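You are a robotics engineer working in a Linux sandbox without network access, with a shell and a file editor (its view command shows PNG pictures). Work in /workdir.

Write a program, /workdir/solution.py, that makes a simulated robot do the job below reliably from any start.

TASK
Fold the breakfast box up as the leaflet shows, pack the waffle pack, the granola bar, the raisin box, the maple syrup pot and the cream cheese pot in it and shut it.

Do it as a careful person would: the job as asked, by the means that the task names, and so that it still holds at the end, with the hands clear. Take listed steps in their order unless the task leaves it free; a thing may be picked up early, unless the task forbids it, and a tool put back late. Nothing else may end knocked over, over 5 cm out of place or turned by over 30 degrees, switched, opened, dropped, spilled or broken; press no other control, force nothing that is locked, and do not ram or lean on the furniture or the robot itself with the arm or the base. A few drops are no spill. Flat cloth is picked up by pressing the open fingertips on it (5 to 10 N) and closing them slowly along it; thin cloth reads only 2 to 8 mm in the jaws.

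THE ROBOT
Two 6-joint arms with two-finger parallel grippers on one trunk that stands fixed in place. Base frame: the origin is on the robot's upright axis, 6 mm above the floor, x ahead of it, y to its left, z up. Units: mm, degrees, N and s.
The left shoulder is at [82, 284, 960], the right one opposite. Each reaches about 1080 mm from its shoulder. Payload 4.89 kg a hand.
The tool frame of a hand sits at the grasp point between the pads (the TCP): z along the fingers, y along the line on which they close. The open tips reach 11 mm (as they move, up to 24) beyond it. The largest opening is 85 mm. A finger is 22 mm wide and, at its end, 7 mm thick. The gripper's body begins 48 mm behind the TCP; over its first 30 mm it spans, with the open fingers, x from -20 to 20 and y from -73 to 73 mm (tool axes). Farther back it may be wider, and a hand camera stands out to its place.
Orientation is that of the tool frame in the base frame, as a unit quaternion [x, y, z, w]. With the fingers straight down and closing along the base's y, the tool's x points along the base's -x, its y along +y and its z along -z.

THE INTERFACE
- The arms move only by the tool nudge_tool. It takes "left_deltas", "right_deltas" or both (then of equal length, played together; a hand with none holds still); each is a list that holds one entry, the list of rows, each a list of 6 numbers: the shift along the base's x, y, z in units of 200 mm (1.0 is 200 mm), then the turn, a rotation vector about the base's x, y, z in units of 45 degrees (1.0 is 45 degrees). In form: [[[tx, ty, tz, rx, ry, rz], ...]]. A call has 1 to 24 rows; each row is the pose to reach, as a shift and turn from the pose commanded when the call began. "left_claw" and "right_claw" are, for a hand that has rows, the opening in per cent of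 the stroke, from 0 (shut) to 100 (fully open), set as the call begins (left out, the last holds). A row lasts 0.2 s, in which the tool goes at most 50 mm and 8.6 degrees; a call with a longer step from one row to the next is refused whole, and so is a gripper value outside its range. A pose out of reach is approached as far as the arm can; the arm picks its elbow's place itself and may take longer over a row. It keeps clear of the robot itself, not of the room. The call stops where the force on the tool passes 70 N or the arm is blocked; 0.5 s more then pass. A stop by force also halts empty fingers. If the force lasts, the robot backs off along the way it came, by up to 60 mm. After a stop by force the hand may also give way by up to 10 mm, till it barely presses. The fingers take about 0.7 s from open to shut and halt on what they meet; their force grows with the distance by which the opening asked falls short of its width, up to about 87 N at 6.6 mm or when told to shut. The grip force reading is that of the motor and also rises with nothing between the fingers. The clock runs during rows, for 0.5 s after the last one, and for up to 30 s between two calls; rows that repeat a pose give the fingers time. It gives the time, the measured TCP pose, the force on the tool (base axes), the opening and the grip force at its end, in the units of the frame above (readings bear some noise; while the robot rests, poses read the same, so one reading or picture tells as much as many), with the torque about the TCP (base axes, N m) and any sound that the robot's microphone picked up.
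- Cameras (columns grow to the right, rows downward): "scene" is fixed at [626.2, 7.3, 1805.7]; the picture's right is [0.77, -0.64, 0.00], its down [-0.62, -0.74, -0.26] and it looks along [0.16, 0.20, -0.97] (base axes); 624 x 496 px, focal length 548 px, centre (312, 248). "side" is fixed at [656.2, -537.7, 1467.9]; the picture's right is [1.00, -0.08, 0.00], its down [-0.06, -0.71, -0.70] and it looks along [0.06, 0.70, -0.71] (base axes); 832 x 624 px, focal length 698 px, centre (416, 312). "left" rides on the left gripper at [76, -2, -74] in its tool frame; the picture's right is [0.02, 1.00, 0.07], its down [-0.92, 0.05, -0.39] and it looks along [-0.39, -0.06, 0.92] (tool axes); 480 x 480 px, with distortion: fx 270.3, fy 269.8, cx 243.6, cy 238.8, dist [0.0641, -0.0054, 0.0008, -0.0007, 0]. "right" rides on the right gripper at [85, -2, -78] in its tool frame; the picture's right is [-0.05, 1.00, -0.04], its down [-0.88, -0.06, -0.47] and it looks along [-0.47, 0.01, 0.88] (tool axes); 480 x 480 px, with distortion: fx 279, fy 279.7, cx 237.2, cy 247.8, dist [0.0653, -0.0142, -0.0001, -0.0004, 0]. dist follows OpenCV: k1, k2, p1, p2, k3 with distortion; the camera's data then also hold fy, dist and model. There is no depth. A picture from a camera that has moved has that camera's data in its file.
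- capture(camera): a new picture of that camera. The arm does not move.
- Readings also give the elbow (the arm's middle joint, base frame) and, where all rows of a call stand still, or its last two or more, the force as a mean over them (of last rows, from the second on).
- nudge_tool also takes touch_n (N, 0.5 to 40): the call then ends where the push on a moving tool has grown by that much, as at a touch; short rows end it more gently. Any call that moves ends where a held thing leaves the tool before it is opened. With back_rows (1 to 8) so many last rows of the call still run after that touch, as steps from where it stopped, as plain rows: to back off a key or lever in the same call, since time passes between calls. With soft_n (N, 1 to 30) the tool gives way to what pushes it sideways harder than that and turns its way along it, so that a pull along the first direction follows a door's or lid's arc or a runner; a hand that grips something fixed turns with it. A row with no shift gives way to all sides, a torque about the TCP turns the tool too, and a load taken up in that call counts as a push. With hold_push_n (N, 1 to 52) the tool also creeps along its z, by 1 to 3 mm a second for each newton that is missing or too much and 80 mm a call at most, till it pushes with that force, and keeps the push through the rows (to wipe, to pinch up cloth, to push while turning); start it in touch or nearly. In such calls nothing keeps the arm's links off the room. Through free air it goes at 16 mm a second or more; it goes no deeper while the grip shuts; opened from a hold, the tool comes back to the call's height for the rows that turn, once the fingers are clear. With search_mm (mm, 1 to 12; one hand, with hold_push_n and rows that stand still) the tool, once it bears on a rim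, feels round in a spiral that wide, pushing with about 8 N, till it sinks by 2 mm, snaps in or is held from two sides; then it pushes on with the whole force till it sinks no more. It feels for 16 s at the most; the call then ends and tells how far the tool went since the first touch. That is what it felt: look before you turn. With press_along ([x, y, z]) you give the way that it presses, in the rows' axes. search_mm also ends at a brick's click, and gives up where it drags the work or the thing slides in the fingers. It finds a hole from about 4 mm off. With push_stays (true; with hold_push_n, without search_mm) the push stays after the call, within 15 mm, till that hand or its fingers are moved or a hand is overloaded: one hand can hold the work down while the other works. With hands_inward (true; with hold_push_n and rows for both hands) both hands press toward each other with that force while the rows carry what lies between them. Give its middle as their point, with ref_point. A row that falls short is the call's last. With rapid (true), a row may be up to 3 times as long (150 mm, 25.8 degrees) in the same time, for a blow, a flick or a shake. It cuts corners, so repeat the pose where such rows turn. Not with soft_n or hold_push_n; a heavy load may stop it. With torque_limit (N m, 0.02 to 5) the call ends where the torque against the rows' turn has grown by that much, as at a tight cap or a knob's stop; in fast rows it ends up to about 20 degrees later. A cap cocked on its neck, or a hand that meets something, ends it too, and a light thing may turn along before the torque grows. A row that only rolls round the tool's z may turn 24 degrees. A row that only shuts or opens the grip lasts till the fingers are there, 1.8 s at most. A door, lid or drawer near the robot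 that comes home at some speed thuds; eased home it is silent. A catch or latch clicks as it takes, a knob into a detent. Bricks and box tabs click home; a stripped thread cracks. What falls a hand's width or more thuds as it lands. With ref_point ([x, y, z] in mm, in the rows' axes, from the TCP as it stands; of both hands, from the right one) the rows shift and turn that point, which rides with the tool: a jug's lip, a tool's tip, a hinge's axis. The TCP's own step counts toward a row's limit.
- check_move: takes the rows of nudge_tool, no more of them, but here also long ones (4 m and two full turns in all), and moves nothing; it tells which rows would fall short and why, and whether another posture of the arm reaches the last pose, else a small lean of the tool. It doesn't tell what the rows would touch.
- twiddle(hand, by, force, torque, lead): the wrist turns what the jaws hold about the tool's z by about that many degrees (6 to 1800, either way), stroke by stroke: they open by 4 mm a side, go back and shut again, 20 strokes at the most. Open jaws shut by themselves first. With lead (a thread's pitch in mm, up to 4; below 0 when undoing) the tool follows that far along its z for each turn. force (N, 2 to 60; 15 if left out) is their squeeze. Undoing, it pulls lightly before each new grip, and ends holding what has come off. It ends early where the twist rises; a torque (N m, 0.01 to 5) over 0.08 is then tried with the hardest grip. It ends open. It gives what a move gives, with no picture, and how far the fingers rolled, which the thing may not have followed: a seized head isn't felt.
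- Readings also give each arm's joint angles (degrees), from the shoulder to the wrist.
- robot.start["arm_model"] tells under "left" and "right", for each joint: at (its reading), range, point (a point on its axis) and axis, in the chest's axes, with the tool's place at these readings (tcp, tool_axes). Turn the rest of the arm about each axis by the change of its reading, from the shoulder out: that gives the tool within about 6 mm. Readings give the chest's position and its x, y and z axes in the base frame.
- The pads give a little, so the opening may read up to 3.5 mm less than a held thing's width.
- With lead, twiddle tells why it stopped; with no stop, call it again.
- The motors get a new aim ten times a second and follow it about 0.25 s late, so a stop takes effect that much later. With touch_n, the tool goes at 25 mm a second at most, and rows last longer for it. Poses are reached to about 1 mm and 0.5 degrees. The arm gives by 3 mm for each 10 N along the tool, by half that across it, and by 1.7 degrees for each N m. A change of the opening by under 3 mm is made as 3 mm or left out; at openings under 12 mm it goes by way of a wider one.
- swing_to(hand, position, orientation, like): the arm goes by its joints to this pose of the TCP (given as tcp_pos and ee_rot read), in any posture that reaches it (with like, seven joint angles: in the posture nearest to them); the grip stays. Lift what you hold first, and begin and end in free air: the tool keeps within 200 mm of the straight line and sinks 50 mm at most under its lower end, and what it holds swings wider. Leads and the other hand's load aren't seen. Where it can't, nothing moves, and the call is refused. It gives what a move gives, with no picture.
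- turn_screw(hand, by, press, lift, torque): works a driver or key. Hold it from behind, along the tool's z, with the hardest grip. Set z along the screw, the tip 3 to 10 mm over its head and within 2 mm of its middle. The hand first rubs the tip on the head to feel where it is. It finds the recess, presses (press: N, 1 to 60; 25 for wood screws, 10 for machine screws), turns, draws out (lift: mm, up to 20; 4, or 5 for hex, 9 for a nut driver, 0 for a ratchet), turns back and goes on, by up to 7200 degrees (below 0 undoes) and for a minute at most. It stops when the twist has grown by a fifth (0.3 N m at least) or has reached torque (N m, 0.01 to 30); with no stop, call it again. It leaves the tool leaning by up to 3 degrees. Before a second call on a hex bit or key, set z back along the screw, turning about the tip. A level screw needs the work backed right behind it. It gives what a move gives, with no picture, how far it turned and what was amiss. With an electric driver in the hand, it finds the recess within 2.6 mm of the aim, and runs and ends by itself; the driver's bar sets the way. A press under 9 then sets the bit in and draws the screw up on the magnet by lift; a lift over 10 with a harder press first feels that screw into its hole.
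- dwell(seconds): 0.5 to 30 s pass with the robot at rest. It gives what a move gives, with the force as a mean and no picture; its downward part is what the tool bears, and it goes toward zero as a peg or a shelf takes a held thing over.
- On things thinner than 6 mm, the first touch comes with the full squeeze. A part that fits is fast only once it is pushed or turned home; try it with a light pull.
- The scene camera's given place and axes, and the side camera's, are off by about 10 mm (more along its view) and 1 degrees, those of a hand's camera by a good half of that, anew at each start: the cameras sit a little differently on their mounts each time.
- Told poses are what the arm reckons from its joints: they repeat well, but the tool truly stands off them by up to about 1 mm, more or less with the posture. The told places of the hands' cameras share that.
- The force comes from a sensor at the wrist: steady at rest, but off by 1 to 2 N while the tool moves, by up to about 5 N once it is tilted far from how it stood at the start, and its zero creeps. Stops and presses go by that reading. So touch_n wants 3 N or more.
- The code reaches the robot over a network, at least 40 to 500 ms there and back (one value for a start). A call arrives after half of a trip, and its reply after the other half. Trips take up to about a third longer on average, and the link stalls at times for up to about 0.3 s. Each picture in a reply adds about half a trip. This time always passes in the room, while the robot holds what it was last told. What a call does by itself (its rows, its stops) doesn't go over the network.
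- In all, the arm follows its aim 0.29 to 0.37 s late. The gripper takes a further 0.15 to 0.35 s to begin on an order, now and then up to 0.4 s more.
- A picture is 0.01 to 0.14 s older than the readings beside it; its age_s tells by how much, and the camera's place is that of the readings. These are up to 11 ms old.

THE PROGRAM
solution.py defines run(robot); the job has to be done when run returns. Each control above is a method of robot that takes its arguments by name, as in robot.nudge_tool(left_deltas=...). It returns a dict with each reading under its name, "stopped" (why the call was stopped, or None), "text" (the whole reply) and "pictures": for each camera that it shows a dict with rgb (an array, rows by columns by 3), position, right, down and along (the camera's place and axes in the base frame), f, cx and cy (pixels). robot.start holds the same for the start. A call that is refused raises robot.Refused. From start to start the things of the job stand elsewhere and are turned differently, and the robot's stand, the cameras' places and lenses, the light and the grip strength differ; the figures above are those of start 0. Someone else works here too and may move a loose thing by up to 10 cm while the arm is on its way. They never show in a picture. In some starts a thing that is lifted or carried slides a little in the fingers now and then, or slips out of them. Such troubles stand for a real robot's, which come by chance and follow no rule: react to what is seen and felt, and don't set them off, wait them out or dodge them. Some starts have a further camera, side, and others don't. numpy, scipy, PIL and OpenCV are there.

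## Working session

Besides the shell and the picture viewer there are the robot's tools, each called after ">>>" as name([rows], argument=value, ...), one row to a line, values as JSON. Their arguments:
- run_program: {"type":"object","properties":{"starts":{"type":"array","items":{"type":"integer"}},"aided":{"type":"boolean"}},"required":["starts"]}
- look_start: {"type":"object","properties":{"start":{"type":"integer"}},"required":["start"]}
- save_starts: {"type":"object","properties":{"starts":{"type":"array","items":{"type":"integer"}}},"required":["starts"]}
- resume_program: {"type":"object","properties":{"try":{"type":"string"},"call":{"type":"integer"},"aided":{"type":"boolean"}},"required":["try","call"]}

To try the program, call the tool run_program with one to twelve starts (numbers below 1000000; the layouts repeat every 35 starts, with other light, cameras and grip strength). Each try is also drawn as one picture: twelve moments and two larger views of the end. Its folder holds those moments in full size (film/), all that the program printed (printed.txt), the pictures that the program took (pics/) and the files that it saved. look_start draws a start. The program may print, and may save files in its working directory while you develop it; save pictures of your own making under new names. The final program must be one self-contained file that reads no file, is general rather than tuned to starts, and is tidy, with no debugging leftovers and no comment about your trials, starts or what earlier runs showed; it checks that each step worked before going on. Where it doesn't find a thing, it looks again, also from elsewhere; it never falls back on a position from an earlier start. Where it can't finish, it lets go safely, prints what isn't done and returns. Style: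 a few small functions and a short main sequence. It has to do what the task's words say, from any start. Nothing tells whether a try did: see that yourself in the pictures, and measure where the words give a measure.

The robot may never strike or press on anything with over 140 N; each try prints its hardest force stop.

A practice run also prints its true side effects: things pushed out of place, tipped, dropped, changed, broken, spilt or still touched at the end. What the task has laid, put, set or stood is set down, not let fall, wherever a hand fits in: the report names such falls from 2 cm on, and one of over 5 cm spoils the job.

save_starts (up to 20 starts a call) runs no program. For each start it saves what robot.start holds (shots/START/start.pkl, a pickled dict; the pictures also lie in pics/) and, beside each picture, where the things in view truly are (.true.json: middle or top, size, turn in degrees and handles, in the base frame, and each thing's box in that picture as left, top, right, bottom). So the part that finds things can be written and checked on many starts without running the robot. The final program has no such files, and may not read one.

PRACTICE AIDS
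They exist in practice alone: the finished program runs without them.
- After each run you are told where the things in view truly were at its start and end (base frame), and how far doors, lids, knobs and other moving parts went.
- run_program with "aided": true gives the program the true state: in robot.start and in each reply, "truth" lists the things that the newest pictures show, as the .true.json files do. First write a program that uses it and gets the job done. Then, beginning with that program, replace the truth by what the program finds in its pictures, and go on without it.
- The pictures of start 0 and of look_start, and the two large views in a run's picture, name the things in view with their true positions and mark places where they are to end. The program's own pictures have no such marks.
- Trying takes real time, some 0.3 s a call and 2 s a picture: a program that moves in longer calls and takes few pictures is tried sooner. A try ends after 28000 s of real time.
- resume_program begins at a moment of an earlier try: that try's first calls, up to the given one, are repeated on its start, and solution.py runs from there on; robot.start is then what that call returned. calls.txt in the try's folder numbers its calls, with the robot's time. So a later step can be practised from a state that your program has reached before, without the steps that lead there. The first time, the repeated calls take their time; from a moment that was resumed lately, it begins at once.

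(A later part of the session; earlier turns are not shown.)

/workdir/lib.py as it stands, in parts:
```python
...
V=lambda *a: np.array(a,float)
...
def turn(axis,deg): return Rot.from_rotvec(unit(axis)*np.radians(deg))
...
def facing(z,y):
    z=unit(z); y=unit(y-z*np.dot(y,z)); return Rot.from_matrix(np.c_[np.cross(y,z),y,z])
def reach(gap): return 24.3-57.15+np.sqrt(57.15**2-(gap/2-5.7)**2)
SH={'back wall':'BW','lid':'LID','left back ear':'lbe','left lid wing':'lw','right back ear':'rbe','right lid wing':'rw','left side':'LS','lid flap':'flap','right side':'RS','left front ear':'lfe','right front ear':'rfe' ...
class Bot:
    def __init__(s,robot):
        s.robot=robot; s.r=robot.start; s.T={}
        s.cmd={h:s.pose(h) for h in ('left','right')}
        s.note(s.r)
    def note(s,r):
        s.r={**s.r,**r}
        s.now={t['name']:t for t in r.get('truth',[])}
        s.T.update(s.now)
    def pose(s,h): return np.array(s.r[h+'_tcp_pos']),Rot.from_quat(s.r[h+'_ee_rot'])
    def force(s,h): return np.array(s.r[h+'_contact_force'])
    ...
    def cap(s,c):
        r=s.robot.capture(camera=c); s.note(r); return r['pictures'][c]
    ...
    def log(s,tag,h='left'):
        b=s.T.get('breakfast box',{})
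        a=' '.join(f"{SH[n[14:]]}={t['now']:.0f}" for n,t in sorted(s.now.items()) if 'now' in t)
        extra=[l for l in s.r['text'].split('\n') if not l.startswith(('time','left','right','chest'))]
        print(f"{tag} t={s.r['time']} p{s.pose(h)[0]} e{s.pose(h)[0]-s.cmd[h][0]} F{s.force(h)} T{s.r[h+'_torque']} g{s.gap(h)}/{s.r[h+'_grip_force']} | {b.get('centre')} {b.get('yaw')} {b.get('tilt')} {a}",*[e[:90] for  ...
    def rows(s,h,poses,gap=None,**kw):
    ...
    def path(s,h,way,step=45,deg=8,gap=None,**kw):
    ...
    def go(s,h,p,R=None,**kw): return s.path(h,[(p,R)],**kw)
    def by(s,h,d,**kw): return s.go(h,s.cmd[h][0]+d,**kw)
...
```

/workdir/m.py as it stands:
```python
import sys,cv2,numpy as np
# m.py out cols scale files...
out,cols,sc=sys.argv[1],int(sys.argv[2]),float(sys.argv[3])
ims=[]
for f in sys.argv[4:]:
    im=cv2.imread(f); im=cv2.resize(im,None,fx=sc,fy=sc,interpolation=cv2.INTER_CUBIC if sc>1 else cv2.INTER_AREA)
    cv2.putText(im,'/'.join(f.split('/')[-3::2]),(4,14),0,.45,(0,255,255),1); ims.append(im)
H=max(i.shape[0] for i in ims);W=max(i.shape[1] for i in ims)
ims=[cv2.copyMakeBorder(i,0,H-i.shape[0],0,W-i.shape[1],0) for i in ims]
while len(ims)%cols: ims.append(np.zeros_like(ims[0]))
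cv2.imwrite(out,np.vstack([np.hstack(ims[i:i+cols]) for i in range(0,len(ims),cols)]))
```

>>> run_program(starts=[0], aided=true)

```text
start 0: the program ran to its end; ended at 30 s after 16 calls; force stops 0; side effects: none; picture: runs/006_start0/film.png
truly, at the start (base frame, mm): breakfast box middle [710.0, 246.0, 736.0], turned 6.0 degrees; waffle pack middle [809.0, -193.0, 744.0], turned 14.0 degrees; breakfast box inside top [709.0, 248.0, 737.0], turned 6.0 degrees; granola bar middle [861.0, -39.0, 743.0], turned 70.0 degrees; raisin box middle [667.0, -111.0, 744.0], turned 52.0 degrees; maple syrup pot middle [768.0, -60.0, 743.0], turned -18.0 degrees; cream cheese pot middle [1035.0, 48.0, 743.0], turned -37.0 degrees; breakfast box back wall middle [698.0, 364.0, 736.0], turned to -0.0 degrees (shut 90.0, open 0.0); breakfast box lid middle [687.0, 477.0, 736.0], turned to 0.0 degrees (shut 90.0, open 0.0); breakfast box left back ear middle [571.0, 351.0, 736.0], turned to 0.0 degrees (shut 90.0, open 0.0); breakfast box left lid wing middle [570.0, 469.0, 736.0], turned to 0.0 degrees (shut 90.0, open 0.0); breakfast box right back ear middle [826.0, 376.0, 736.0], turned to 0.0 degrees (shut 90.0, open 0.0); breakfast box right lid wing middle [804.0, 491.0, 736.0], turned to 0.0 degrees (shut 90.0, open 0.0); breakfast box left side middle [582.0, 234.0, 736.0], turned to 0.0 degrees (shut 90.0, open 0.0); breakfast box lid flap middle [677.0, 585.0, 736.0], turned to 0.0 degrees (shut 90.0, open 0.0); breakfast box right side middle [837.0, 259.0, 736.0], turned to 0.0 degrees (shut 90.0, open 0.0)
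truly, at the end (base frame, mm): breakfast box middle [706.0, 246.0, 736.0], turned 5.0 degrees; waffle pack middle [809.0, -193.0, 744.0], turned 14.0 degrees; breakfast box inside top [706.0, 248.0, 737.0], turned 5.0 degrees; granola bar middle [861.0, -39.0, 743.0], turned 70.0 degrees; raisin box middle [667.0, -111.0, 744.0], turned 52.0 degrees; maple syrup pot middle [768.0, -60.0, 743.0], turned -18.0 degrees; cream cheese pot middle [1035.0, 48.0, 743.0], turned -37.0 degrees; breakfast box right side middle [834.0, 259.0, 736.0], turned to 0.5 degrees (shut 90.0, open 0.0); breakfast box right front ear middle [845.0, 142.0, 736.0], turned to -0.0 degrees (shut 90.0, open 0.0); breakfast box right back ear middle [823.0, 376.0, 736.0], turned to 0.0 degrees (shut 90.0, open 0.0); breakfast box front wall middle [718.0, 129.0, 736.0], turned to 0.1 degrees (shut 90.0, open 0.0); breakfast box back wall middle [695.0, 364.0, 736.0], turned to 0.0 degrees (shut 90.0, open 0.0); breakfast box wall top middle [720.0, 99.0, 736.0], turned to -0.0 degrees (shut 90.0, open 0.0); breakfast box inner wall middle [723.0, 70.0, 736.0], turned to -0.0 degrees (shut 90.0, open 0.0); breakfast box right lid wing middle [801.0, 491.0, 736.0], turned to 0.0 degrees (shut 90.0, open 0.0); breakfast box left side middle [579.0, 234.0, 736.0], turned to -0.0 degrees (shut 90.0, open 0.0)
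truly, parts that move: breakfast box back wall turns from 90 (shut) to 0 (open) degrees: -0 at the start, -0 to -0 on the way, 0 at the end; breakfast box lid turns from 90 (shut) to 0 (open) degrees: 0 at the start, 0 to 0 on the way, 0 at the end; breakfast box left back ear turns from 90 (shut) to 0 (open) degrees: 0 at the start, 0 to 0 on the way, 0 at the end; breakfast box left lid wing turns from 90 (shut) to 0 (open) degrees: 0 at the start, 0 to 0 on the way, 0 at the end; breakfast box right back ear turns from 90 (shut) to 0 (open) degrees: 0 at the start, 0 to 0 on the way, 0 at the end; breakfast box right lid wing turns from 90 (shut) to 0 (open) degrees: 0 at the start, 0 to 0 on the way, 0 at the end; breakfast box left side turns from 90 (shut) to 0 (open) degrees: 0 at the start, 0 to 0 on the way, -0 at the end; breakfast box lid flap turns from 90 (shut) to 0 (open) degrees: 0 at the start, 0 to 0 on the way, 0 at the end
above t=3.0 p[833.  258.4 764.1] e[-0.3 -0.2  0.5] F[-0.1 -0.3  0. ] T[0.03, -0.01, 0.01] g72.4/0.0 | [710.0, 246.0, 736.0] 6.0 0 BW=-0 FW=-0 IW=-0 LS=0 rbe=0 rfe=-0 rw=0 RS=0 WT=-0
press t=4.1 p[832.9 258.6 750.7] e[-0.4 -0.   4.1] F[-1.6  0.5  8.9] T[-0.02, 0.23, -0.01] g72.8/2.3 | [710.0, 246.0, 736.0] 6.0 0 BW=0 FW=0 IW=-0 LS=-0 rbe=0 rfe=0 rw=0 RS=0 WT=-0
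close t=6.7 p[834.7 258.6 754.1] e[0. 0. 0.] F[0.4 0.1 3.1] T[-0.01, 0.0, 0.0] g60.9/0.1 | [706.0, 246.0, 736.0] 5.0 0 BW=0 FW=0 IW=-0 LS=-0 rbe=0 rfe=-0 rw=0 RS=0 WT=-0 stopped in row 1 (left hand): the held thing left the tool; the commanded pose is now the 
lean 3 t=8.2 p[831.6 258.3 755. ] e[-0.3 -0.2  3.5] F[-3.2  0.2  9.6] T[0.04, 0.35, -0.01] g61.2/3.6 | [706.0, 246.0, 736.0] 5.0 0 BW=0 FW=0 IW=-0 LS=-0 rbe=0 rfe=-0 rw=0 RS=0 WT=-0
lean 6 t=9.4 p[829.7 258.1 755.9] e[-1.1 -0.3  2.9] F[-4.6 -1.5 10.2] T[-0.04, 0.35, 0.01] g61.2/4.6 | [706.0, 246.0, 736.0] 5.0 0 BW=0 FW=0 IW=-0 LS=-0 rbe=0 rfe=-0 rw=0 RS=0 WT=-0
lean 10 t=10.7 p[828.  258.  757.4] e[-1.2 -0.2  2.5] F[-3.3 -0.3  8. ] T[0.07, 0.34, 0.03] g61.2/3.0 | [706.0, 246.0, 736.0] 5.0 0 BW=0 FW=0 IW=-0 LS=-0 rbe=0 rfe=-0 rw=0 RS=0 WT=-0
lean 20 t=12.3 p[823.5 257.7 760.7] e[-1.2 -0.   1.6] F[-3.  -1.   4.8] T[0.02, 0.14, 0.02] g61.2/1.8 | [707.0, 246.0, 736.0] 5.0 0 BW=0 FW=0 IW=-0 LS=-0 rbe=0 rfe=-0 rw=0 RS=0 WT=-0
lean 30 t=14.1 p[819.2 257.4 763.3] e[-0.3  0.2  0.9] F[ 0.  -0.8  3. ] T[0.03, 0.06, 0.04] g61.2/0.2 | [707.0, 246.0, 736.0] 6.0 0 BW=0 FW=0 IW=-0 LS=-0 rbe=0 rfe=-0 rw=0 RS=0 WT=-0
lean 40 t=15.7 p[813.1 256.8 765.2] e[-0.7  0.1  0.4] F[-0.1 -0.8  2.5] T[0.12, -0.03, 0.06] g61.2/0.0 | [707.0, 246.0, 736.0] 6.0 0 BW=0 FW=0 IW=-0 LS=-0 rbe=0 rfe=-0 rw=0 RS=0 WT=-0
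open t=17.7 p[812.9 256.9 765. ] e[-0.9  0.2  0.2] F[ 0.2 -1.   2.6] T[0.15, 0.04, 0.1] g75.6/0.1 | [706.0, 246.0, 736.0] 5.0 0 BW=0 FW=0 IW=-0 LS=-0 rbe=0 rfe=-0 rw=0 RS=0 WT=-0
up t=18.9 p[813.4 256.5 823.3] e[-0.4 -0.2 -1.5] F[-0.3 -0.3 -0.6] T[0.05, -0.13, 0.02] g75.2/0.1 | [706.0, 246.0, 736.0] 5.0 0 BW=0 FW=0 IW=-0 LS=-0 rbe=0 rfe=-0 rw=0 RS=0 WT=-0
10s t=29.6 p[813.6 256.5 823.5] e[-0.2 -0.2 -1.3] F[-0.5 -0.7 -0.7] T[0.1, -0.14, 0.05] g75.2/0.1 | [706.0, 246.0, 736.0] 5.0 0 BW=0 FW=0 IW=-0 LS=-0 rbe=0 rfe=-0 rw=0 RS=0 WT=-0
```

```bash
cd /workdir && cat > e3.py <<'E'
def run(robot):
    b=Bot(robot); h='left'
    c,B=V(710,246.3,734.1),turn(Z,5.7)
    W=lambda *p: c+B.apply(p)
    def at(pt,R,off): # tool point off placed at box point pt
        R=B*R; return W(*pt)-R.apply(off),R
    def lean(a): return turn(Y,-a)*facing(-Z,X)   # a>0: hand leans to -x
    Bf=lambda g: V(0,g/2,reach(g))
    def tip(h,off):
        p,R=b.pose(h); return B.inv().apply(p+R.apply(off)-c)
    RH=facing(V(.5,.55,-1),V(1,1,0))
    b.go(h,*at((160,0,60),lean(-8),Bf(85)),gap=85); b.log('above')
    b.path('right',[at((-40,-50,100),RH,V(0,0,24)),at((-40,-50,20),RH,V(0,0,24))],gap=0)
    b.go('right',*at((-40,-50,0),RH,V(0,0,24))); b.log('hold','right'); print(tip('right',V(0,0,24)))
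    b.go(h,*at((160,0,0),lean(-8),Bf(85))); b.log('down'); print(tip(h,Bf(85)))
    for x,z in ((156,1),(154,1),(152.5,1),(152.5,4),(152,8),(150,12),(140,12),(130,12)):
        b.go(h,*at((x,0,z),lean(-8),Bf(85))); b.log(f'{x} {z} {tip(h,Bf(85))}')
    b.cap('left'); b.cap('side')
    for x in (165,120,165,110,165,103,165):
        b.go(h,*at((x,0,12),lean(0),Bf(85)),step=15); b.log(f'{x} {tip(h,Bf(85))}')
    b.note(robot.dwell(seconds=10)); b.log('10s')
    b.cap('side')
E
cat lib.py e3.py > solution.py
```

```text
(no output)
```

>>> run_program(starts=[0], aided=true)

```text
start 0: the program ran to its end; ended at 40 s after 23 calls; force stops 0; side effects: bb box is still touched; picture: runs/007_start0/film.png
truly, at the start (base frame, mm): breakfast box middle [710.0, 246.0, 736.0], turned 6.0 degrees; waffle pack middle [809.0, -193.0, 744.0], turned 14.0 degrees; breakfast box inside top [709.0, 248.0, 737.0], turned 6.0 degrees; granola bar middle [861.0, -39.0, 743.0], turned 70.0 degrees; raisin box middle [667.0, -111.0, 744.0], turned 52.0 degrees; maple syrup pot middle [768.0, -60.0, 743.0], turned -18.0 degrees; cream cheese pot middle [1035.0, 48.0, 743.0], turned -37.0 degrees; breakfast box back wall middle [698.0, 364.0, 736.0], turned to -0.0 degrees (shut 90.0, open 0.0); breakfast box lid middle [687.0, 477.0, 736.0], turned to 0.0 degrees (shut 90.0, open 0.0); breakfast box left back ear middle [571.0, 351.0, 736.0], turned to 0.0 degrees (shut 90.0, open 0.0); breakfast box left lid wing middle [570.0, 469.0, 736.0], turned to 0.0 degrees (shut 90.0, open 0.0); breakfast box right back ear middle [826.0, 376.0, 736.0], turned to 0.0 degrees (shut 90.0, open 0.0); breakfast box right lid wing middle [804.0, 491.0, 736.0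], turned to 0.0 degrees (shut 90.0, open 0.0); breakfast box left side middle [582.0, 234.0, 736.0], turned to 0.0 degrees (shut 90.0, open 0.0); breakfast box lid flap middle [677.0, 585.0, 736.0], turned to 0.0 degrees (shut 90.0, open 0.0); breakfast box right side middle [837.0, 259.0, 736.0], turned to 0.0 degrees (shut 90.0, open 0.0)
truly, at the end (base frame, mm): breakfast box middle [710.0, 247.0, 736.0], turned 6.0 degrees; waffle pack middle [809.0, -193.0, 744.0], turned 14.0 degrees; breakfast box inside top [710.0, 248.0, 737.0], turned 6.0 degrees; granola bar middle [861.0, -39.0, 743.0], turned 70.0 degrees; raisin box middle [667.0, -111.0, 744.0], turned 52.0 degrees; maple syrup pot middle [768.0, -60.0, 743.0], turned -18.0 degrees; cream cheese pot middle [1035.0, 48.0, 743.0], turned -37.0 degrees; breakfast box right side middle [837.0, 259.0, 736.0], turned to -0.0 degrees (shut 90.0, open 0.0); breakfast box front wall middle [721.0, 129.0, 736.0], turned to 0.0 degrees (shut 90.0, open 0.0); breakfast box left front ear middle [594.0, 117.0, 736.0], turned to 0.0 degrees (shut 90.0, open 0.0); breakfast box left side middle [582.0, 234.0, 736.0], turned to 0.0 degrees (shut 90.0, open 0.0); breakfast box wall top middle [724.0, 99.0, 736.0], turned to -0.0 degrees (shut 90.0, open 0.0); breakfast box right back ear middle [826.0, 376.0, 736.0], turned to 0.0 degrees (shut 90.0, open 0.0); breakfast box right front ear middle [849.0, 142.0, 736.0], turned to 0.0 degrees (shut 90.0, open 0.0); breakfast box inner wall middle [727.0, 70.0, 736.0], turned to -0.0 degrees (shut 90.0, open 0.0); breakfast box back wall middle [698.0, 364.0, 736.0], turned to 0.0 degrees (shut 90.0, open 0.0)
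truly, parts that move: breakfast box back wall turns from 90 (shut) to 0 (open) degrees: -0 at the start, -0 to -0 on the way, 0 at the end; breakfast box lid turns from 90 (shut) to 0 (open) degrees: 0 at the start, 0 to 0 on the way, 0 at the end; breakfast box left back ear turns from 90 (shut) to 0 (open) degrees: 0 at the start, 0 to 0 on the way, 0 at the end; breakfast box left lid wing turns from 90 (shut) to 0 (open) degrees: 0 at the start, 0 to 0 on the way, 0 at the end; breakfast box right back ear turns from 90 (shut) to 0 (open) degrees: 0 at the start, 0 to 0 on the way, 0 at the end; breakfast box right lid wing turns from 90 (shut) to 0 (open) degrees: 0 at the start, 0 to 0 on the way, 0 at the end; breakfast box left side turns from 90 (shut) to 0 (open) degrees: 0 at the start, 0 to 0 on the way, 0 at the end; breakfast box lid flap turns from 90 (shut) to 0 (open) degrees: 0 at the start, 0 to 0 on the way, 0 at the end
0.  -0.2] T[-0.01, 0.05, 0.0] g85.0/0.2 | [710.0, 247.0, 736.0] 6.0 0 BW=0 FW=0 IW=-0 lfe=0 LS=0 rbe=0 rfe=0 RS=-0 WT=-0
152 8 [151.6  -0.    8.2] t=13.7 p[820.5 257.3 759.1] e[-0.4 -0.1  0.3] F[ 0.1 -0.4 -0.6] T[0.04, 0.02, 0.0] g85.0/0.1 | [710.0, 247.0, 736.0] 6.0 0 BW=0 FW=0 IW=-0 lfe=0 LS=0 rbe=0 rfe=0 RS=-0 WT=-0
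150 12 [149.7  -0.   11.9] t=14.7 p[818.6 257.1 762.8] e[-0.3 -0.1  0. ] F[-0.2  0.  -0.3] T[-0.02, -0.01, 0.0] g85.0/0.0 | [710.0, 247.0, 736.0] 6.0 0 BW=0 FW=0 IW=-0 lfe=0 LS=0 rbe=0 rfe=0 RS=-0 WT=-0
140 12 [139.2  -0.   12. ] t=15.8 p[808.1 256.1 762.8] e[-0.8 -0.1  0. ] F[ 0.3 -0.1 -0.3] T[0.02, 0.06, 0.0] g85.0/0.1 | [710.0, 247.0, 736.0] 6.0 0 BW=0 FW=0 IW=-0 lfe=0 LS=0 rbe=0 rfe=0 RS=-0 WT=-0
130 12 [129.7   0.1  12.6] t=16.8 p[798.7 255.3 763.4] e[-0.3  0.1  0.6] F[0.7 0.2 0.1] T[-0.03, 0.11, 0.02] g85.0/0.0 | [710.0, 247.0, 736.0] 6.0 0 BW=0 FW=0 IW=-0 lfe=0 LS=0 rbe=0 rfe=0 RS=-0 WT=-0
165 [163.6   0.3  12.1] t=18.8 p[830.5 258.7 757.2] e[-1.4  0.2  0.2] F[-0.2  0.1  0.6] T[-0.03, -0.02, 0.01] g85.0/0.1 | [710.0, 247.0, 736.0] 6.0 0 BW=0 FW=0 IW=-0 lfe=0 LS=0 rbe=0 rfe=0 RS=-0 WT=-0
120 [119.6  -0.1  12.3] t=20.2 p[786.7 253.9 757.2] e[-0.4 -0.1  0.2] F[0.4 0.  0.1] T[0.02, 0.08, 0.01] g85.0/0.1 | [710.0, 247.0, 736.0] 6.0 0 BW=0 FW=0 IW=-0 lfe=0 LS=0 rbe=0 rfe=0 RS=-0 WT=-0
165 [163.9  -0.1  12.3] t=21.7 p[830.8 258.3 757.4] e[-1.1 -0.2  0.4] F[-0.3  0.1 -0.3] T[-0.03, -0.02, 0.0] g85.0/0.2 | [710.0, 247.0, 736.0] 6.0 0 BW=0 FW=0 IW=-0 lfe=0 LS=0 rbe=0 rfe=0 RS=-0 WT=-0
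110 [109.6  -0.   12.3] t=23.3 p[776.7 253.  757.2] e[-0.5 -0.   0.2] F[ 0.3 -0.2 -0.4] T[0.03, 0.05, 0.01] g85.0/0.1 | [710.0, 247.0, 736.0] 6.0 0 BW=0 FW=0 IW=-0 lfe=0 LS=0 rbe=0 rfe=0 RS=-0 WT=-0
165 [164.1  -0.2  12.1] t=25.0 p[831.  258.3 757.2] e[-0.9 -0.2  0.2] F[-0.1  0.  -0.2] T[-0.01, -0.02, 0.01] g85.0/0.0 | [710.0, 247.0, 736.0] 6.0 0 BW=0 FW=0 IW=-0 lfe=0 LS=0 rbe=0 rfe=0 RS=-0 WT=-0
103 [102.3   0.2  12.4] t=26.8 p[769.4 252.5 757.3] e[-0.8  0.2  0.3] F[ 0.4 -0.2 -0.2] T[0.04, 0.08, 0.0] g85.0/0.1 | [710.0, 247.0, 736.0] 6.0 0 BW=0 FW=0 IW=-0 lfe=0 LS=0 rbe=0 rfe=0 RS=-0 WT=-0
165 [163.9  -0.   12. ] t=28.7 p[830.8 258.4 757.1] e[-1.1 -0.1  0.1] F[-0.1 -0.1 -0.1] T[-0.01, -0.01, 0.0] g85.0/0.0 | [710.0, 247.0, 736.0] 6.0 0 BW=0 FW=0 IW=-0 lfe=0 LS=0 rbe=0 rfe=0 RS=-0 WT=-0
10s t=39.4 p[830.9 258.4 757.3] e[-1.  -0.1  0.3] F[-0.1  0.  -0.1] T[-0.02, -0.01, 0.0] g85.0/0.0 | [710.0, 247.0, 736.0] 6.0 0 BW=0 FW=0 IW=-0 lfe=0 LS=0 rbe=0 rfe=0 RS=-0 WT=-0
```

```bash
cd /workdir && head -10 runs/007_start0/printed.txt | cut -c1-170;  python3 m.py v/a.png 2 1.2 $(ls runs/007_start0/pics/*left.png | tail -1) $(ls runs/007_start0/pics/*side.png | tail -1)
```

```text
above t=3.0 p[828.7 258.3 810.6] e[-0.1  0.1 -0.2] F[-0.1 -0.1  0.1] T[0.01, 0.0, 0.01] g85.0/0.0 | [710.0, 246.0, 736.0] 6.0 0 BW=-0 FW=-0 IW=-0 LS=0 rbe=0 rfe=-0 rw=0 R
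hold t=7.1 p[666.6 181.5 758.4] e[-0.   0.4  5. ] F[-1.  -0.3  8.5] T[-0.04, 0.08, 0.02] g0.0/68.8 | [710.0, 247.0, 736.0] 6.0 0 BW=-0 FW=0 IW=-0 lfe=0 LS=0 rbe=0 rfe=0 R
[-39.9 -49.5   5.1]
down t=8.4 p[828.7 258.8 751.6] e[-0.1  0.6  0.8] F[-0.4 -0.8  1.7] T[0.03, -0.01, -0.02] g85.0/0.0 | [710.0, 247.0, 736.0] 6.0 0 BW=-0 FW=0 IW=-0 lfe=0 LS=0 rbe=0 rfe=0 
[159.9   0.6   0.7]
156 1 [156.   -0.4   0.9] t=9.4 p[824.9 257.4 751.8] e[ 0.  -0.4  0. ] F[0.2 0.  0.1] T[0.0, 0.05, -0.01] g85.0/0.0 | [710.0, 247.0, 736.0] 6.0 0 BW=-0 FW=0 IW=-0 lfe=0 L
154 1 [153.6  -0.1   1.6] t=10.5 p[822.5 257.4 752.3] e[-0.4 -0.2  0.5] F[ 0.4 -0.2  0. ] T[0.03, 0.06, -0.01] g85.0/0.4 | [710.0, 247.0, 736.0] 6.0 0 BW=0 FW=0 IW=-0 lfe
152.5 1 [152.4  -0.    2.3] t=11.6 p[821.3 257.4 753. ] e[-0.1 -0.   1.2] F[1.9 0.2 1.1] T[0.03, 0.03, 0.01] g85.0/0.3 | [710.0, 247.0, 736.0] 6.0 0 BW=0 FW=0 IW=-0 lfe=0
152.5 4 [151.5  -0.    3.8] t=12.6 p[820.4 257.3 754.7] e[-1.  -0.1 -0.1] F[ 0.2  0.  -0.2] T[-0.01, 0.05, 0.0] g85.0/0.2 | [710.0, 247.0, 736.0] 6.0 0 BW=0 FW=0 IW=-0 lf
152 8 [151.6  -0.    8.2] t=13.7 p[820.5 257.3 759.1] e[-0.4 -0.1  0.3] F[ 0.1 -0.4 -0.6] T[0.04, 0.02, 0.0] g85.0/0.1 | [710.0, 247.0, 736.0] 6.0 0 BW=0 FW=0 IW=-0 lfe=0
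```

View /workdir/v/a.png

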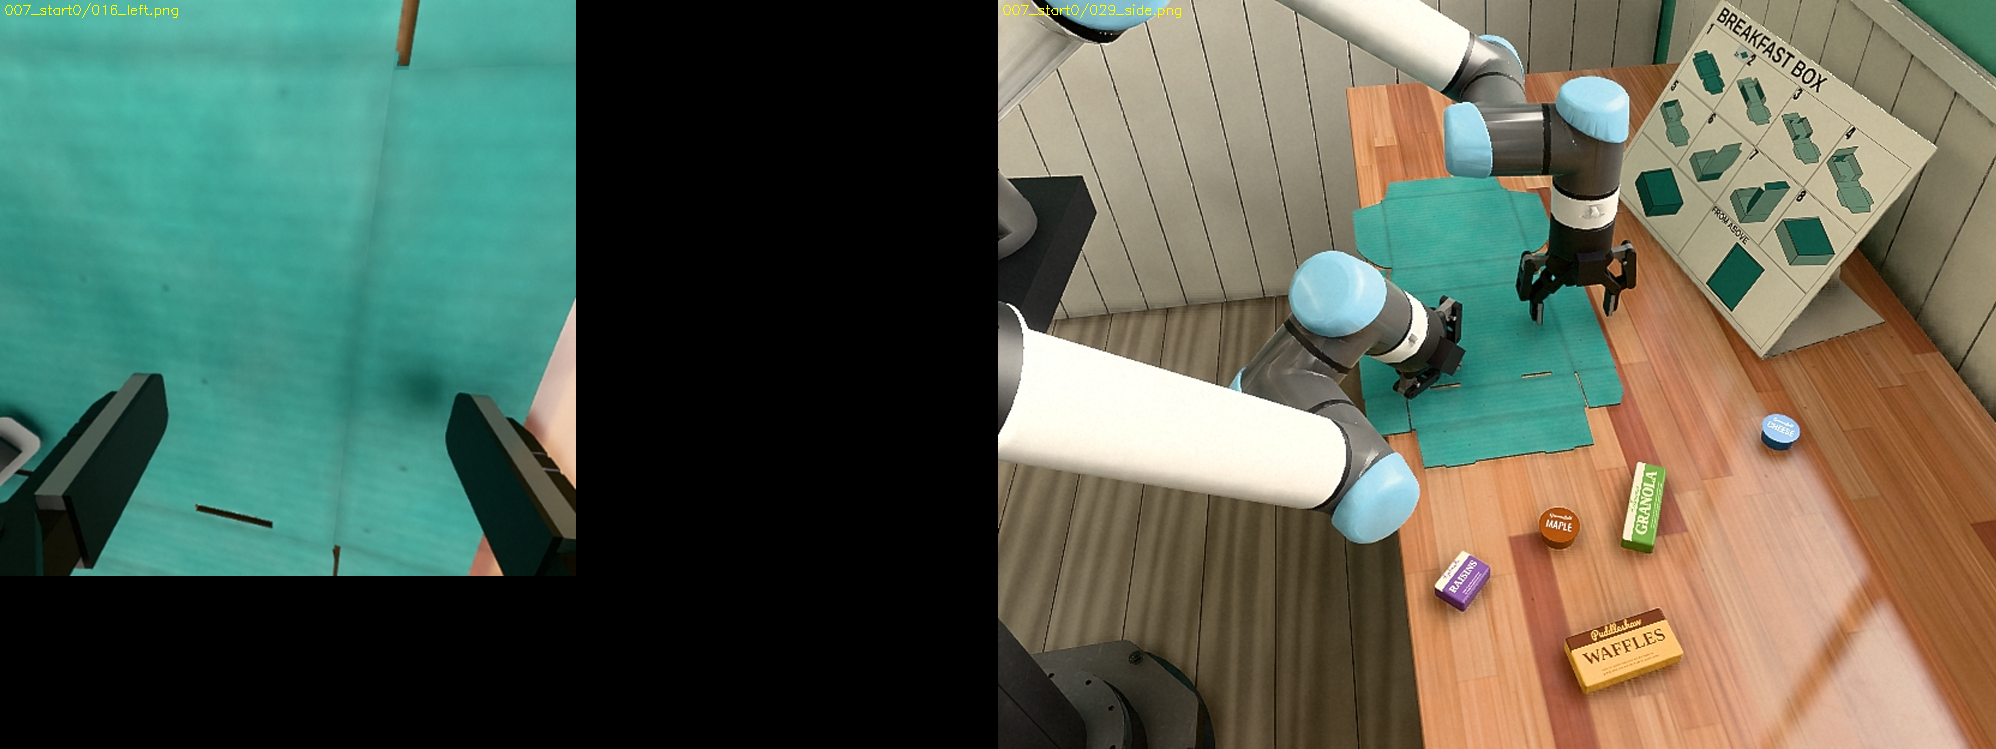

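```bash
cd /workdir && python3 - <<'E'
s=open('lib.py').read()
s=s.replace("class Bot:","""import builtins
LOG=open('log.txt','w')
def print(*a): builtins.print(*a,file=LOG,flush=True)
class Bot:""")
s=s.replace("""t={s.r['time']} p{s.pose(h)[0]} e{s.pose(h)[0]-s.cmd[h][0]} F{s.force(h)} T{s.r[h+'_torque']} g""","""e{s.pose(h)[0]-s.cmd[h][0]} F{s.force(h)} g""")
s=s.replace("if 'now' in t)","if 'now' in t and abs(t['now'])>.5)")
open('lib.py','w').write(s)
E
cat > e3.py <<'E'
def run(robot):
    b=Bot(robot); h='left'
    c,B=V(710,246.3,734.1),turn(Z,5.7)
    W=lambda *p: c+B.apply(p)
    def at(pt,R,off): # tool point off placed at box point pt
        R=B*R; return W(*pt)-R.apply(off),R
    def lean(a): return turn(Y,-a)*facing(-Z,X)   # a>0: hand leans to -x
    Bf=lambda g: V(0,g/2,reach(g))
    def tip(h,off):
        p,R=b.pose(h); return B.inv().apply(p+R.apply(off)-c)
    T0=V(0,0,24)
    b.go(h,*at((0,0,30),lean(0),T0),gap=0)
    for ax,angs in ((Y,(0,-10,-20,-30,-45,-55)),(X,(10,20,30,45,60,70))):
        for a in angs:
            R=turn(ax,a)*lean(0)
            b.path(h,[at((0,0,25),R,T0)]); b.go(h,*at((0,0,2+abs(a)/12),R,T0),step=8); b.log(f'tilt {ax} {a} {tip(h,T0)}')
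            b.by(h,V(0,0,20))
    RH=facing(V(.5,.55,-1),V(1,1,0))
    b.go(h,*at((160,0,60),lean(-3),Bf(85)),gap=85); b.log('above')
    b.path('right',[at((-40,-10,100),RH,V(0,0,24)),at((-40,-10,20),RH,V(0,0,24))],gap=0)
    b.go('right',*at((-40,-10,-5),RH,V(0,0,24))); b.log('hold','right'); print(tip('right',V(0,0,24)))
    b.go(h,*at((160,0,-1),lean(-3),Bf(85))); b.log('down'); print(tip(h,Bf(85)))
    for x,z in ((156,-1),(154,-1),(152,-1.5),(150,-2),(150,0),(150,2),(150,4),(150,8),(148,12),(140,12),(130,12)):
        b.go(h,*at((x,0,z),lean(-3),Bf(85))); b.log(f'{x} {z} {tip(h,Bf(85))}')
    for x in (165,120,165,110,165,103,165):
        b.go(h,*at((x,0,12),lean(0),Bf(85)),step=15); b.log(f'{x} {tip(h,Bf(85))}')
    b.note(robot.dwell(seconds=10)); b.log('10s')
    b.cap('side')
E
cat lib.py e3.py > solution.py
```

```text
(no output)
```

>>> run_program(starts=[0], aided=true)

```text
start 0: the program ran to its end; ended at 94 s after 61 calls; force stops 0; side effects: bb box is still touched; picture: runs/008_start0/film.png
truly, at the start (base frame, mm): breakfast box middle [710.0, 246.0, 736.0], turned 6.0 degrees; waffle pack middle [809.0, -193.0, 744.0], turned 14.0 degrees; breakfast box inside top [709.0, 248.0, 737.0], turned 6.0 degrees; granola bar middle [861.0, -39.0, 743.0], turned 70.0 degrees; raisin box middle [667.0, -111.0, 744.0], turned 52.0 degrees; maple syrup pot middle [768.0, -60.0, 743.0], turned -18.0 degrees; cream cheese pot middle [1035.0, 48.0, 743.0], turned -37.0 degrees; breakfast box back wall middle [698.0, 364.0, 736.0], turned to -0.0 degrees (shut 90.0, open 0.0); breakfast box lid middle [687.0, 477.0, 736.0], turned to 0.0 degrees (shut 90.0, open 0.0); breakfast box left back ear middle [571.0, 351.0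, 736.0], turned to 0.0 degrees (shut 90.0, open 0.0); breakfast box left lid wing middle [570.0, 469.0, 736.0], turned to 0.0 degrees (shut 90.0, open 0.0); breakfast box right back ear middle [826.0, 376.0, 736.0], turned to 0.0 degrees (shut 90.0, open 0.0); breakfast box right lid wing middle [804.0, 491.0, 736.0], turned to 0.0 degrees (shut 90.0, open 0.0); breakfast box left side middle [582.0, 234.0, 736.0], turned to 0.0 degrees (shut 90.0, open 0.0); breakfast box lid flap middle [677.0, 585.0, 736.0], turned to 0.0 degrees (shut 90.0, open 0.0); breakfast box right side middle [837.0, 259.0, 736.0], turned to 0.0 degrees (shut 90.0, open 0.0)
truly, at the end (base frame, mm): breakfast box middle [701.0, 247.0, 736.0], turned 6.0 degrees; waffle pack middle [809.0, -193.0, 744.0], turned 14.0 degrees; breakfast box inside top [701.0, 249.0, 737.0], turned 6.0 degrees; granola bar middle [861.0, -39.0, 743.0], turned 70.0 degrees; raisin box middle [667.0, -111.0, 744.0], turned 52.0 degrees; maple syrup pot middle [768.0, -60.0, 743.0], turned -18.0 degrees; cream cheese pot middle [1035.0, 48.0, 743.0], turned -37.0 degrees; breakfast box right side middle [829.0, 259.0, 736.0], turned to 0.0 degrees (shut 90.0, open 0.0); breakfast box left side middle [573.0, 234.0, 736.0], turned to 0.0 degrees (shut 90.0, open 0.0); breakfast box front wall middle [713.0, 129.0, 736.0], turned to 0.0 degrees (shut 90.0, open 0.0); breakfast box right front ear middle [840.0, 142.0, 736.0], turned to 0.0 degrees (shut 90.0, open 0.0); breakfast box right back ear middle [817.0, 376.0, 736.0], turned to 0.0 degrees (shut 90.0, open 0.0); breakfast box left front ear middle [585.0, 117.0, 736.0], turned to 0.1 degrees (shut 90.0, open 0.0); breakfast box wall top middle [715.0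, 99.0, 736.0], turned to 0.0 degrees (shut 90.0, open 0.0); breakfast box back wall middle [689.0, 365.0, 736.0], turned to 0.0 degrees (shut 90.0, open 0.0); breakfast box inner wall middle [718.0, 70.0, 736.0], turned to -0.0 degrees (shut 90.0, open 0.0)
truly, parts that move: breakfast box back wall turns from 90 (shut) to 0 (open) degrees: -0 at the start, -0 to -0 on the way, 0 at the end; breakfast box lid turns from 90 (shut) to 0 (open) degrees: 0 at the start, 0 to 0 on the way, 0 at the end; breakfast box left back ear turns from 90 (shut) to 0 (open) degrees: 0 at the start, 0 to 0 on the way, 0 at the end; breakfast box left lid wing turns from 90 (shut) to 0 (open) degrees: 0 at the start, 0 to 0 on the way, 0 at the end; breakfast box right back ear turns from 90 (shut) to 0 (open) degrees: 0 at the start, 0 to 0 on the way, 0 at the end; breakfast box right lid wing turns from 90 (shut) to 0 (open) degrees: 0 at the start, 0 to 0 on the way, 0 at the end; breakfast box left side turns from 90 (shut) to 0 (open) degrees: 0 at the start, 0 to 0 on the way, 0 at the end; breakfast box lid flap turns from 90 (shut) to 0 (open) degrees: 0 at the start, 0 to 0 on the way, 0 at the end
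```

```bash
cd /workdir && cat $(ls -d runs/* | tail -1)/log.txt
```

```text
tilt [0. 1. 0.] 0 [-0.3  0.2  2.9] e[-0.3  0.3  0.9] F[0.1 0.1 2.1] g0.0/77.3 | [710.0, 246.0, 736.0] 6.0 0 
tilt [0. 1. 0.] -10 [-0.2  0.2  3.4] e[-0.2  0.2  0.5] F[ 0.2 -0.3  2. ] g0.0/61.2 | [710.0, 246.0, 736.0] 6.0 0 
tilt [0. 1. 0.] -20 [-0.5  0.5  4. ] e[-0.4  0.5  0.4] F[-0.9 -0.4  1.3] g0.0/60.9 | [710.0, 246.0, 736.0] 6.0 0 
tilt [0. 1. 0.] -30 [-0.3  0.1  5.1] e[-0.4 -0.   0.6] F[-0.1 -0.5  0.1] g0.0/60.7 | [710.0, 246.0, 736.0] 6.0 0 
tilt [0. 1. 0.] -45 [0.2 0.2 6. ] e[0.2 0.3 0.3] F[-0.9 -0.6  1.1] g0.0/60.1 | [710.0, 246.0, 736.0] 6.0 0 
tilt [0. 1. 0.] -55 [-0.4 -0.   8.1] e[-0.4 -0.   1.5] F[-1.  -0.4  3.2] g0.0/60.8 | [710.0, 246.0, 736.0] 6.0 0 
tilt [1. 0. 0.] 10 [-0.2 -0.3  4.6] e[-0.2 -0.4  1.7] F[-0.4  0.5  3.5] g0.0/76.4 | [710.0, 246.0, 736.0] 6.0 0 
tilt [1. 0. 0.] 20 [-0.3 -0.   6.3] e[-0.3 -0.1  2.6] F[-1.   0.8  6.1] g0.0/76.9 | [710.0, 246.0, 736.0] 6.0 0 
tilt [1. 0. 0.] 30 [ 0.3 -0.3  8.1] e[ 0.3 -0.4  3.5] F[-2.1  1.7  8.2] g0.0/77.0 | [710.0, 246.0, 736.0] 6.0 0 
tilt [1. 0. 0.] 45 [-0.2  0.3 10.3] e[-0.2  0.3  4.5] F[-2.6  1.7 10.3] g0.0/76.5 | [710.0, 246.0, 736.0] 6.0 0 
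tilt [1. 0. 0.] 60 [ 0.1  0.2 12.1] e[0.1 0.1 4.9] F[-3.7  2.  13.2] g0.0/76.7 | [710.0, 246.0, 736.0] 6.0 0 
tilt [1. 0. 0.] 70 [ 0.6 -0.5 13. ] e[ 0.6 -0.3  5.6] F[-2.4  4.  14.4] g0.0/76.3 | [710.0, 246.0, 736.0] 6.0 0 
above e[0.6 0.2 0.5] F[ 0.  -0.2 -0.2] g85.0/0.0 | [710.0, 246.0, 736.0] 6.0 0 
hold e[ 0.2 -0.1  9.6] F[-2.8 -2.6 18.1] g0.0/48.9 | [710.0, 247.0, 736.0] 6.0 0 
[-39.5 -10.    4.8]
down e[-0.  -0.1  1.2] F[0.4 0.1 0.9] g85.0/0.6 | [710.0, 247.0, 736.0] 6.0 0 
[159.9  -0.3   0. ]
156 -1 [155.8  -0.1   0.1] e[-0.3  0.1  0.9] F[0.  0.4 2.7] g85.0/0.3 | [710.0, 247.0, 736.0] 6.0 0 
154 -1 [155.   -0.4   0.2] e[ 0.9 -0.1  0.9] F[1.9 0.5 2.8] g85.0/0.7 | [710.0, 247.0, 736.0] 6.0 0 
152 -1.5 [153.6  -0.2  -0.1] e[1.5 0.1 1.1] F[6.9 0.6 1.9] g85.0/0.4 | [710.0, 247.0, 736.0] 6.0 0 
150 -2 [153.5  -0.2  -0.1] e[3.3 0.3 1.4] F[13.8  0.5  2.2] g85.8/0.7 | [710.0, 247.0, 736.0] 6.0 0 
150 0 [153.4  -0.1   0.2] e[ 3.3  0.3 -0.2] F[13.9  1.5 -0.1] g85.8/0.4 | [710.0, 247.0, 736.0] 6.0 0 
150 2 [153.1   0.3   2.6] e[3.  0.7 0.3] F[12.   2.  -0.9] g85.8/0.7 | [710.0, 247.0, 736.0] 6.0 0 RS=3
150 4 [152.8   0.1   4.1] e[ 2.7  0.6 -0.1] F[10.8  0.6 -1.3] g85.8/1.0 | [710.0, 247.0, 736.0] 6.0 0 RS=4
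150 8 [152.6   0.2   7. ] e[ 2.5  0.6 -1.1] F[10.7 -0.2 -1.3] g85.8/0.7 | [710.0, 247.0, 736.0] 6.0 0 RS=8
148 12 [151.5   0.5  11.9] e[ 3.4  0.9 -0.3] F[13.4  1.2 -2. ] g85.8/0.8 | [709.0, 247.0, 736.0] 6.0 0 RS=13
140 12 [145.7   0.7  14.1] e[5.5 1.3 1.5] F[18.8  1.9 -0.1] g85.8/1.1 | [704.0, 247.0, 736.0] 6.0 0 RS=15
130 12 [129.1  -0.9  11.6] e[-0.8 -0.9 -0.4] F[ 0.6  0.  -0.5] g85.0/0.1 | [700.0, 247.0, 736.0] 6.0 0 
165 [164.7  -0.6  11.6] e[-0.3 -0.5 -0.5] F[-0.1 -0.3 -0.4] g85.0/0.0 | [700.0, 247.0, 736.0] 6.0 0 
120 [119.4  -0.4  11.6] e[-0.6 -0.3 -0.5] F[ 0.1 -0.1 -0.7] g85.0/0.0 | [700.0, 247.0, 736.0] 6.0 0 
165 [163.9   0.   11.1] e[-1.1  0.  -0.9] F[ 0.1 -0.3  0.1] g85.0/0.0 | [700.0, 247.0, 736.0] 6.0 0 
110 [109.2  -0.6  11.5] e[-0.8 -0.5 -0.6] F[ 0.6 -0.3 -0.3] g85.0/0.1 | [700.0, 247.0, 736.0] 6.0 0 
165 [164.7  -0.2  11.8] e[-0.3 -0.1 -0.3] F[-0.4 -0.2 -0.2] g85.0/0.3 | [701.0, 247.0, 736.0] 6.0 0 
103 [102.5  -0.4  11.7] e[-0.5 -0.3 -0.4] F[ 0.3  0.2 -0.7] g85.0/0.0 | [701.0, 247.0, 736.0] 6.0 0 
165 [165.2  -0.4  12.2] e[ 0.2 -0.3  0.1] F[ 0.  -0.1 -0.3] g85.0/0.0 | [701.0, 247.0, 736.0] 6.0 0 
10s e[ 0.2 -0.2  0. ] F[ 0.1  0.  -0.4] g85.0/0.0 | [701.0, 247.0, 736.0] 6.0 0 
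```

```bash
cd /workdir
cat > e3.py <<'E'
def run(robot):
    b=Bot(robot); h='left'
    c,B=V(710,246.3,734.1),turn(Z,5.7)
    W=lambda *p: c+B.apply(p)
    def at(pt,R,off): # tool point off placed at box point pt
        R=B*R; return W(*pt)-R.apply(off),R
    def lean(a): return turn(Y,-a)*facing(-Z,X)   # a>0: hand leans to -x
    def tip(h,off):
        p,R=b.pose(h); return B.inv().apply(p+R.apply(off)-c)
    T0=V(0,0,24); E=V(0,-4,24)
    RH=facing(V(.5,.55,-1),V(1,1,0))
    b.go(h,*at((160,0,60),lean(-10),E),gap=0); b.log('above')
    b.path('right',[at((-60,-10,100),RH,T0),at((-60,-10,20),RH,T0)],gap=0)
    b.go('right',*at((-60,-10,-7),RH,T0)); b.log('hold','right'); print(tip('right',T0))
    b.go(h,*at((160,0,-.5),lean(-10),E)); b.log('down'); print(tip(h,E))
    b.go(h,*at((151,0,-.5),lean(-10),E),step=4); b.log('push'); print(tip(h,E))
    def arc(a,r,n): a=np.radians(a); return (101.5+r*np.cos(a)-n*np.sin(a),0,1.5+r*np.sin(a)+n*np.cos(a))
    a0=0
    for a in (5,10,15,20,25,30,35,40,45):
        b.rows(h,[at(arc(t,49.5,-.8),lean(-10),E) for t in np.linspace(a0,a,3)[1:]]); a0=a; b.log(f'{a} {tip(h,E)}')
    b.go(h,*at((165,0,40),lean(-10),E)); b.log('off')
    b.go(h,*at((165,0,4),lean(-30),E)); b.log('low')
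    b.go(h,*at((130,0,4),lean(-30),E),step=10); b.log('in')
    b.cap('side')
    for a in (60,90,110,130,150):
        b.path(h,[at(arc(t,35,-1.5),lean(min(t-100,0)),E) for t in np.linspace(50,a,8)]); b.log(f'{a} {tip(h,E)}')
        b.path(h,[at(arc(t,35,-1.5),lean(min(t-100,0)),E) for t in np.linspace(a,60,8)]+[at((160,0,8),lean(-35),E)]); b.log(f'   rel')
    b.note(robot.dwell(seconds=10)); b.log('10s')
    b.note(robot.dwell(seconds=30)); b.log('30s')
    b.cap('side')
E
cat lib.py e3.py > solution.py
```

```text
(no output)
```

>>> run_program(starts=[0], aided=true)

```text
start 0: the program ran to its end; ended at 82 s after 31 calls; force stops 0; side effects: bb box is still touched; picture: runs/009_start0/film.png
truly, at the start (base frame, mm): breakfast box middle [710.0, 246.0, 736.0], turned 6.0 degrees; waffle pack middle [809.0, -193.0, 744.0], turned 14.0 degrees; breakfast box inside top [709.0, 248.0, 737.0], turned 6.0 degrees; granola bar middle [861.0, -39.0, 743.0], turned 70.0 degrees; raisin box middle [667.0, -111.0, 744.0], turned 52.0 degrees; maple syrup pot middle [768.0, -60.0, 743.0], turned -18.0 degrees; cream cheese pot middle [1035.0, 48.0, 743.0], turned -37.0 degrees; breakfast box back wall middle [698.0, 364.0, 736.0], turned to -0.0 degrees (shut 90.0, open 0.0); breakfast box lid middle [687.0, 477.0, 736.0], turned to 0.0 degrees (shut 90.0, open 0.0); breakfast box left back ear middle [571.0, 351.0, 736.0], turned to 0.0 degrees (shut 90.0, open 0.0); breakfast box left lid wing middle [570.0, 469.0, 736.0], turned to 0.0 degrees (shut 90.0, open 0.0); breakfast box right back ear middle [826.0, 376.0, 736.0], turned to 0.0 degrees (shut 90.0, open 0.0); breakfast box right lid wing middle [804.0, 491.0, 736.0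], turned to 0.0 degrees (shut 90.0, open 0.0); breakfast box left side middle [582.0, 234.0, 736.0], turned to 0.0 degrees (shut 90.0, open 0.0); breakfast box lid flap middle [677.0, 585.0, 736.0], turned to 0.0 degrees (shut 90.0, open 0.0); breakfast box right side middle [837.0, 259.0, 736.0], turned to 0.0 degrees (shut 90.0, open 0.0)
truly, at the end (base frame, mm): breakfast box middle [711.0, 247.0, 736.0], turned 5.0 degrees; waffle pack middle [809.0, -193.0, 744.0], turned 14.0 degrees; breakfast box inside top [711.0, 249.0, 737.0], turned 5.0 degrees; granola bar middle [861.0, -39.0, 743.0], turned 70.0 degrees; raisin box middle [667.0, -111.0, 744.0], turned 52.0 degrees; maple syrup pot middle [768.0, -60.0, 743.0], turned -18.0 degrees; cream cheese pot middle [1035.0, 48.0, 743.0], turned -37.0 degrees; breakfast box right side middle [838.0, 259.0, 736.0], turned to 0.0 degrees (shut 90.0, open 0.0); breakfast box left side middle [583.0, 235.0, 736.0], turned to 0.0 degrees (shut 90.0, open 0.0); breakfast box left front ear middle [594.0, 118.0, 736.0], turned to 0.0 degrees (shut 90.0, open 0.0); breakfast box front wall middle [722.0, 130.0, 736.0], turned to 0.0 degrees (shut 90.0, open 0.0); breakfast box right back ear middle [827.0, 376.0, 736.0], turned to 0.0 degrees (shut 90.0, open 0.0); breakfast box right front ear middle [849.0, 142.0, 736.0], turned to 0.0 degrees (shut 90.0, open 0.0); breakfast box wall top middle [725.0, 100.0, 736.0], turned to -0.0 degrees (shut 90.0, open 0.0); breakfast box left back ear middle [572.0, 352.0, 736.0], turned to 0.0 degrees (shut 90.0, open 0.0); breakfast box back wall middle [699.0, 365.0, 736.0], turned to 0.0 degrees (shut 90.0, open 0.0)
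truly, parts that move: breakfast box back wall turns from 90 (shut) to 0 (open) degrees: -0 at the start, -0 to -0 on the way, 0 at the end; breakfast box lid turns from 90 (shut) to 0 (open) degrees: 0 at the start, 0 to 0 on the way, 0 at the end; breakfast box left back ear turns from 90 (shut) to 0 (open) degrees: 0 at the start, 0 to 0 on the way, 0 at the end; breakfast box left lid wing turns from 90 (shut) to 0 (open) degrees: 0 at the start, 0 to 0 on the way, 0 at the end; breakfast box right back ear turns from 90 (shut) to 0 (open) degrees: 0 at the start, 0 to 0 on the way, 0 at the end; breakfast box right lid wing turns from 90 (shut) to 0 (open) degrees: 0 at the start, 0 to 0 on the way, 0 at the end; breakfast box left side turns from 90 (shut) to 0 (open) degrees: 0 at the start, 0 to 0 on the way, 0 at the end; breakfast box lid flap turns from 90 (shut) to 0 (open) degrees: 0 at the start, 0 to 0 on the way, 0 at the end
```

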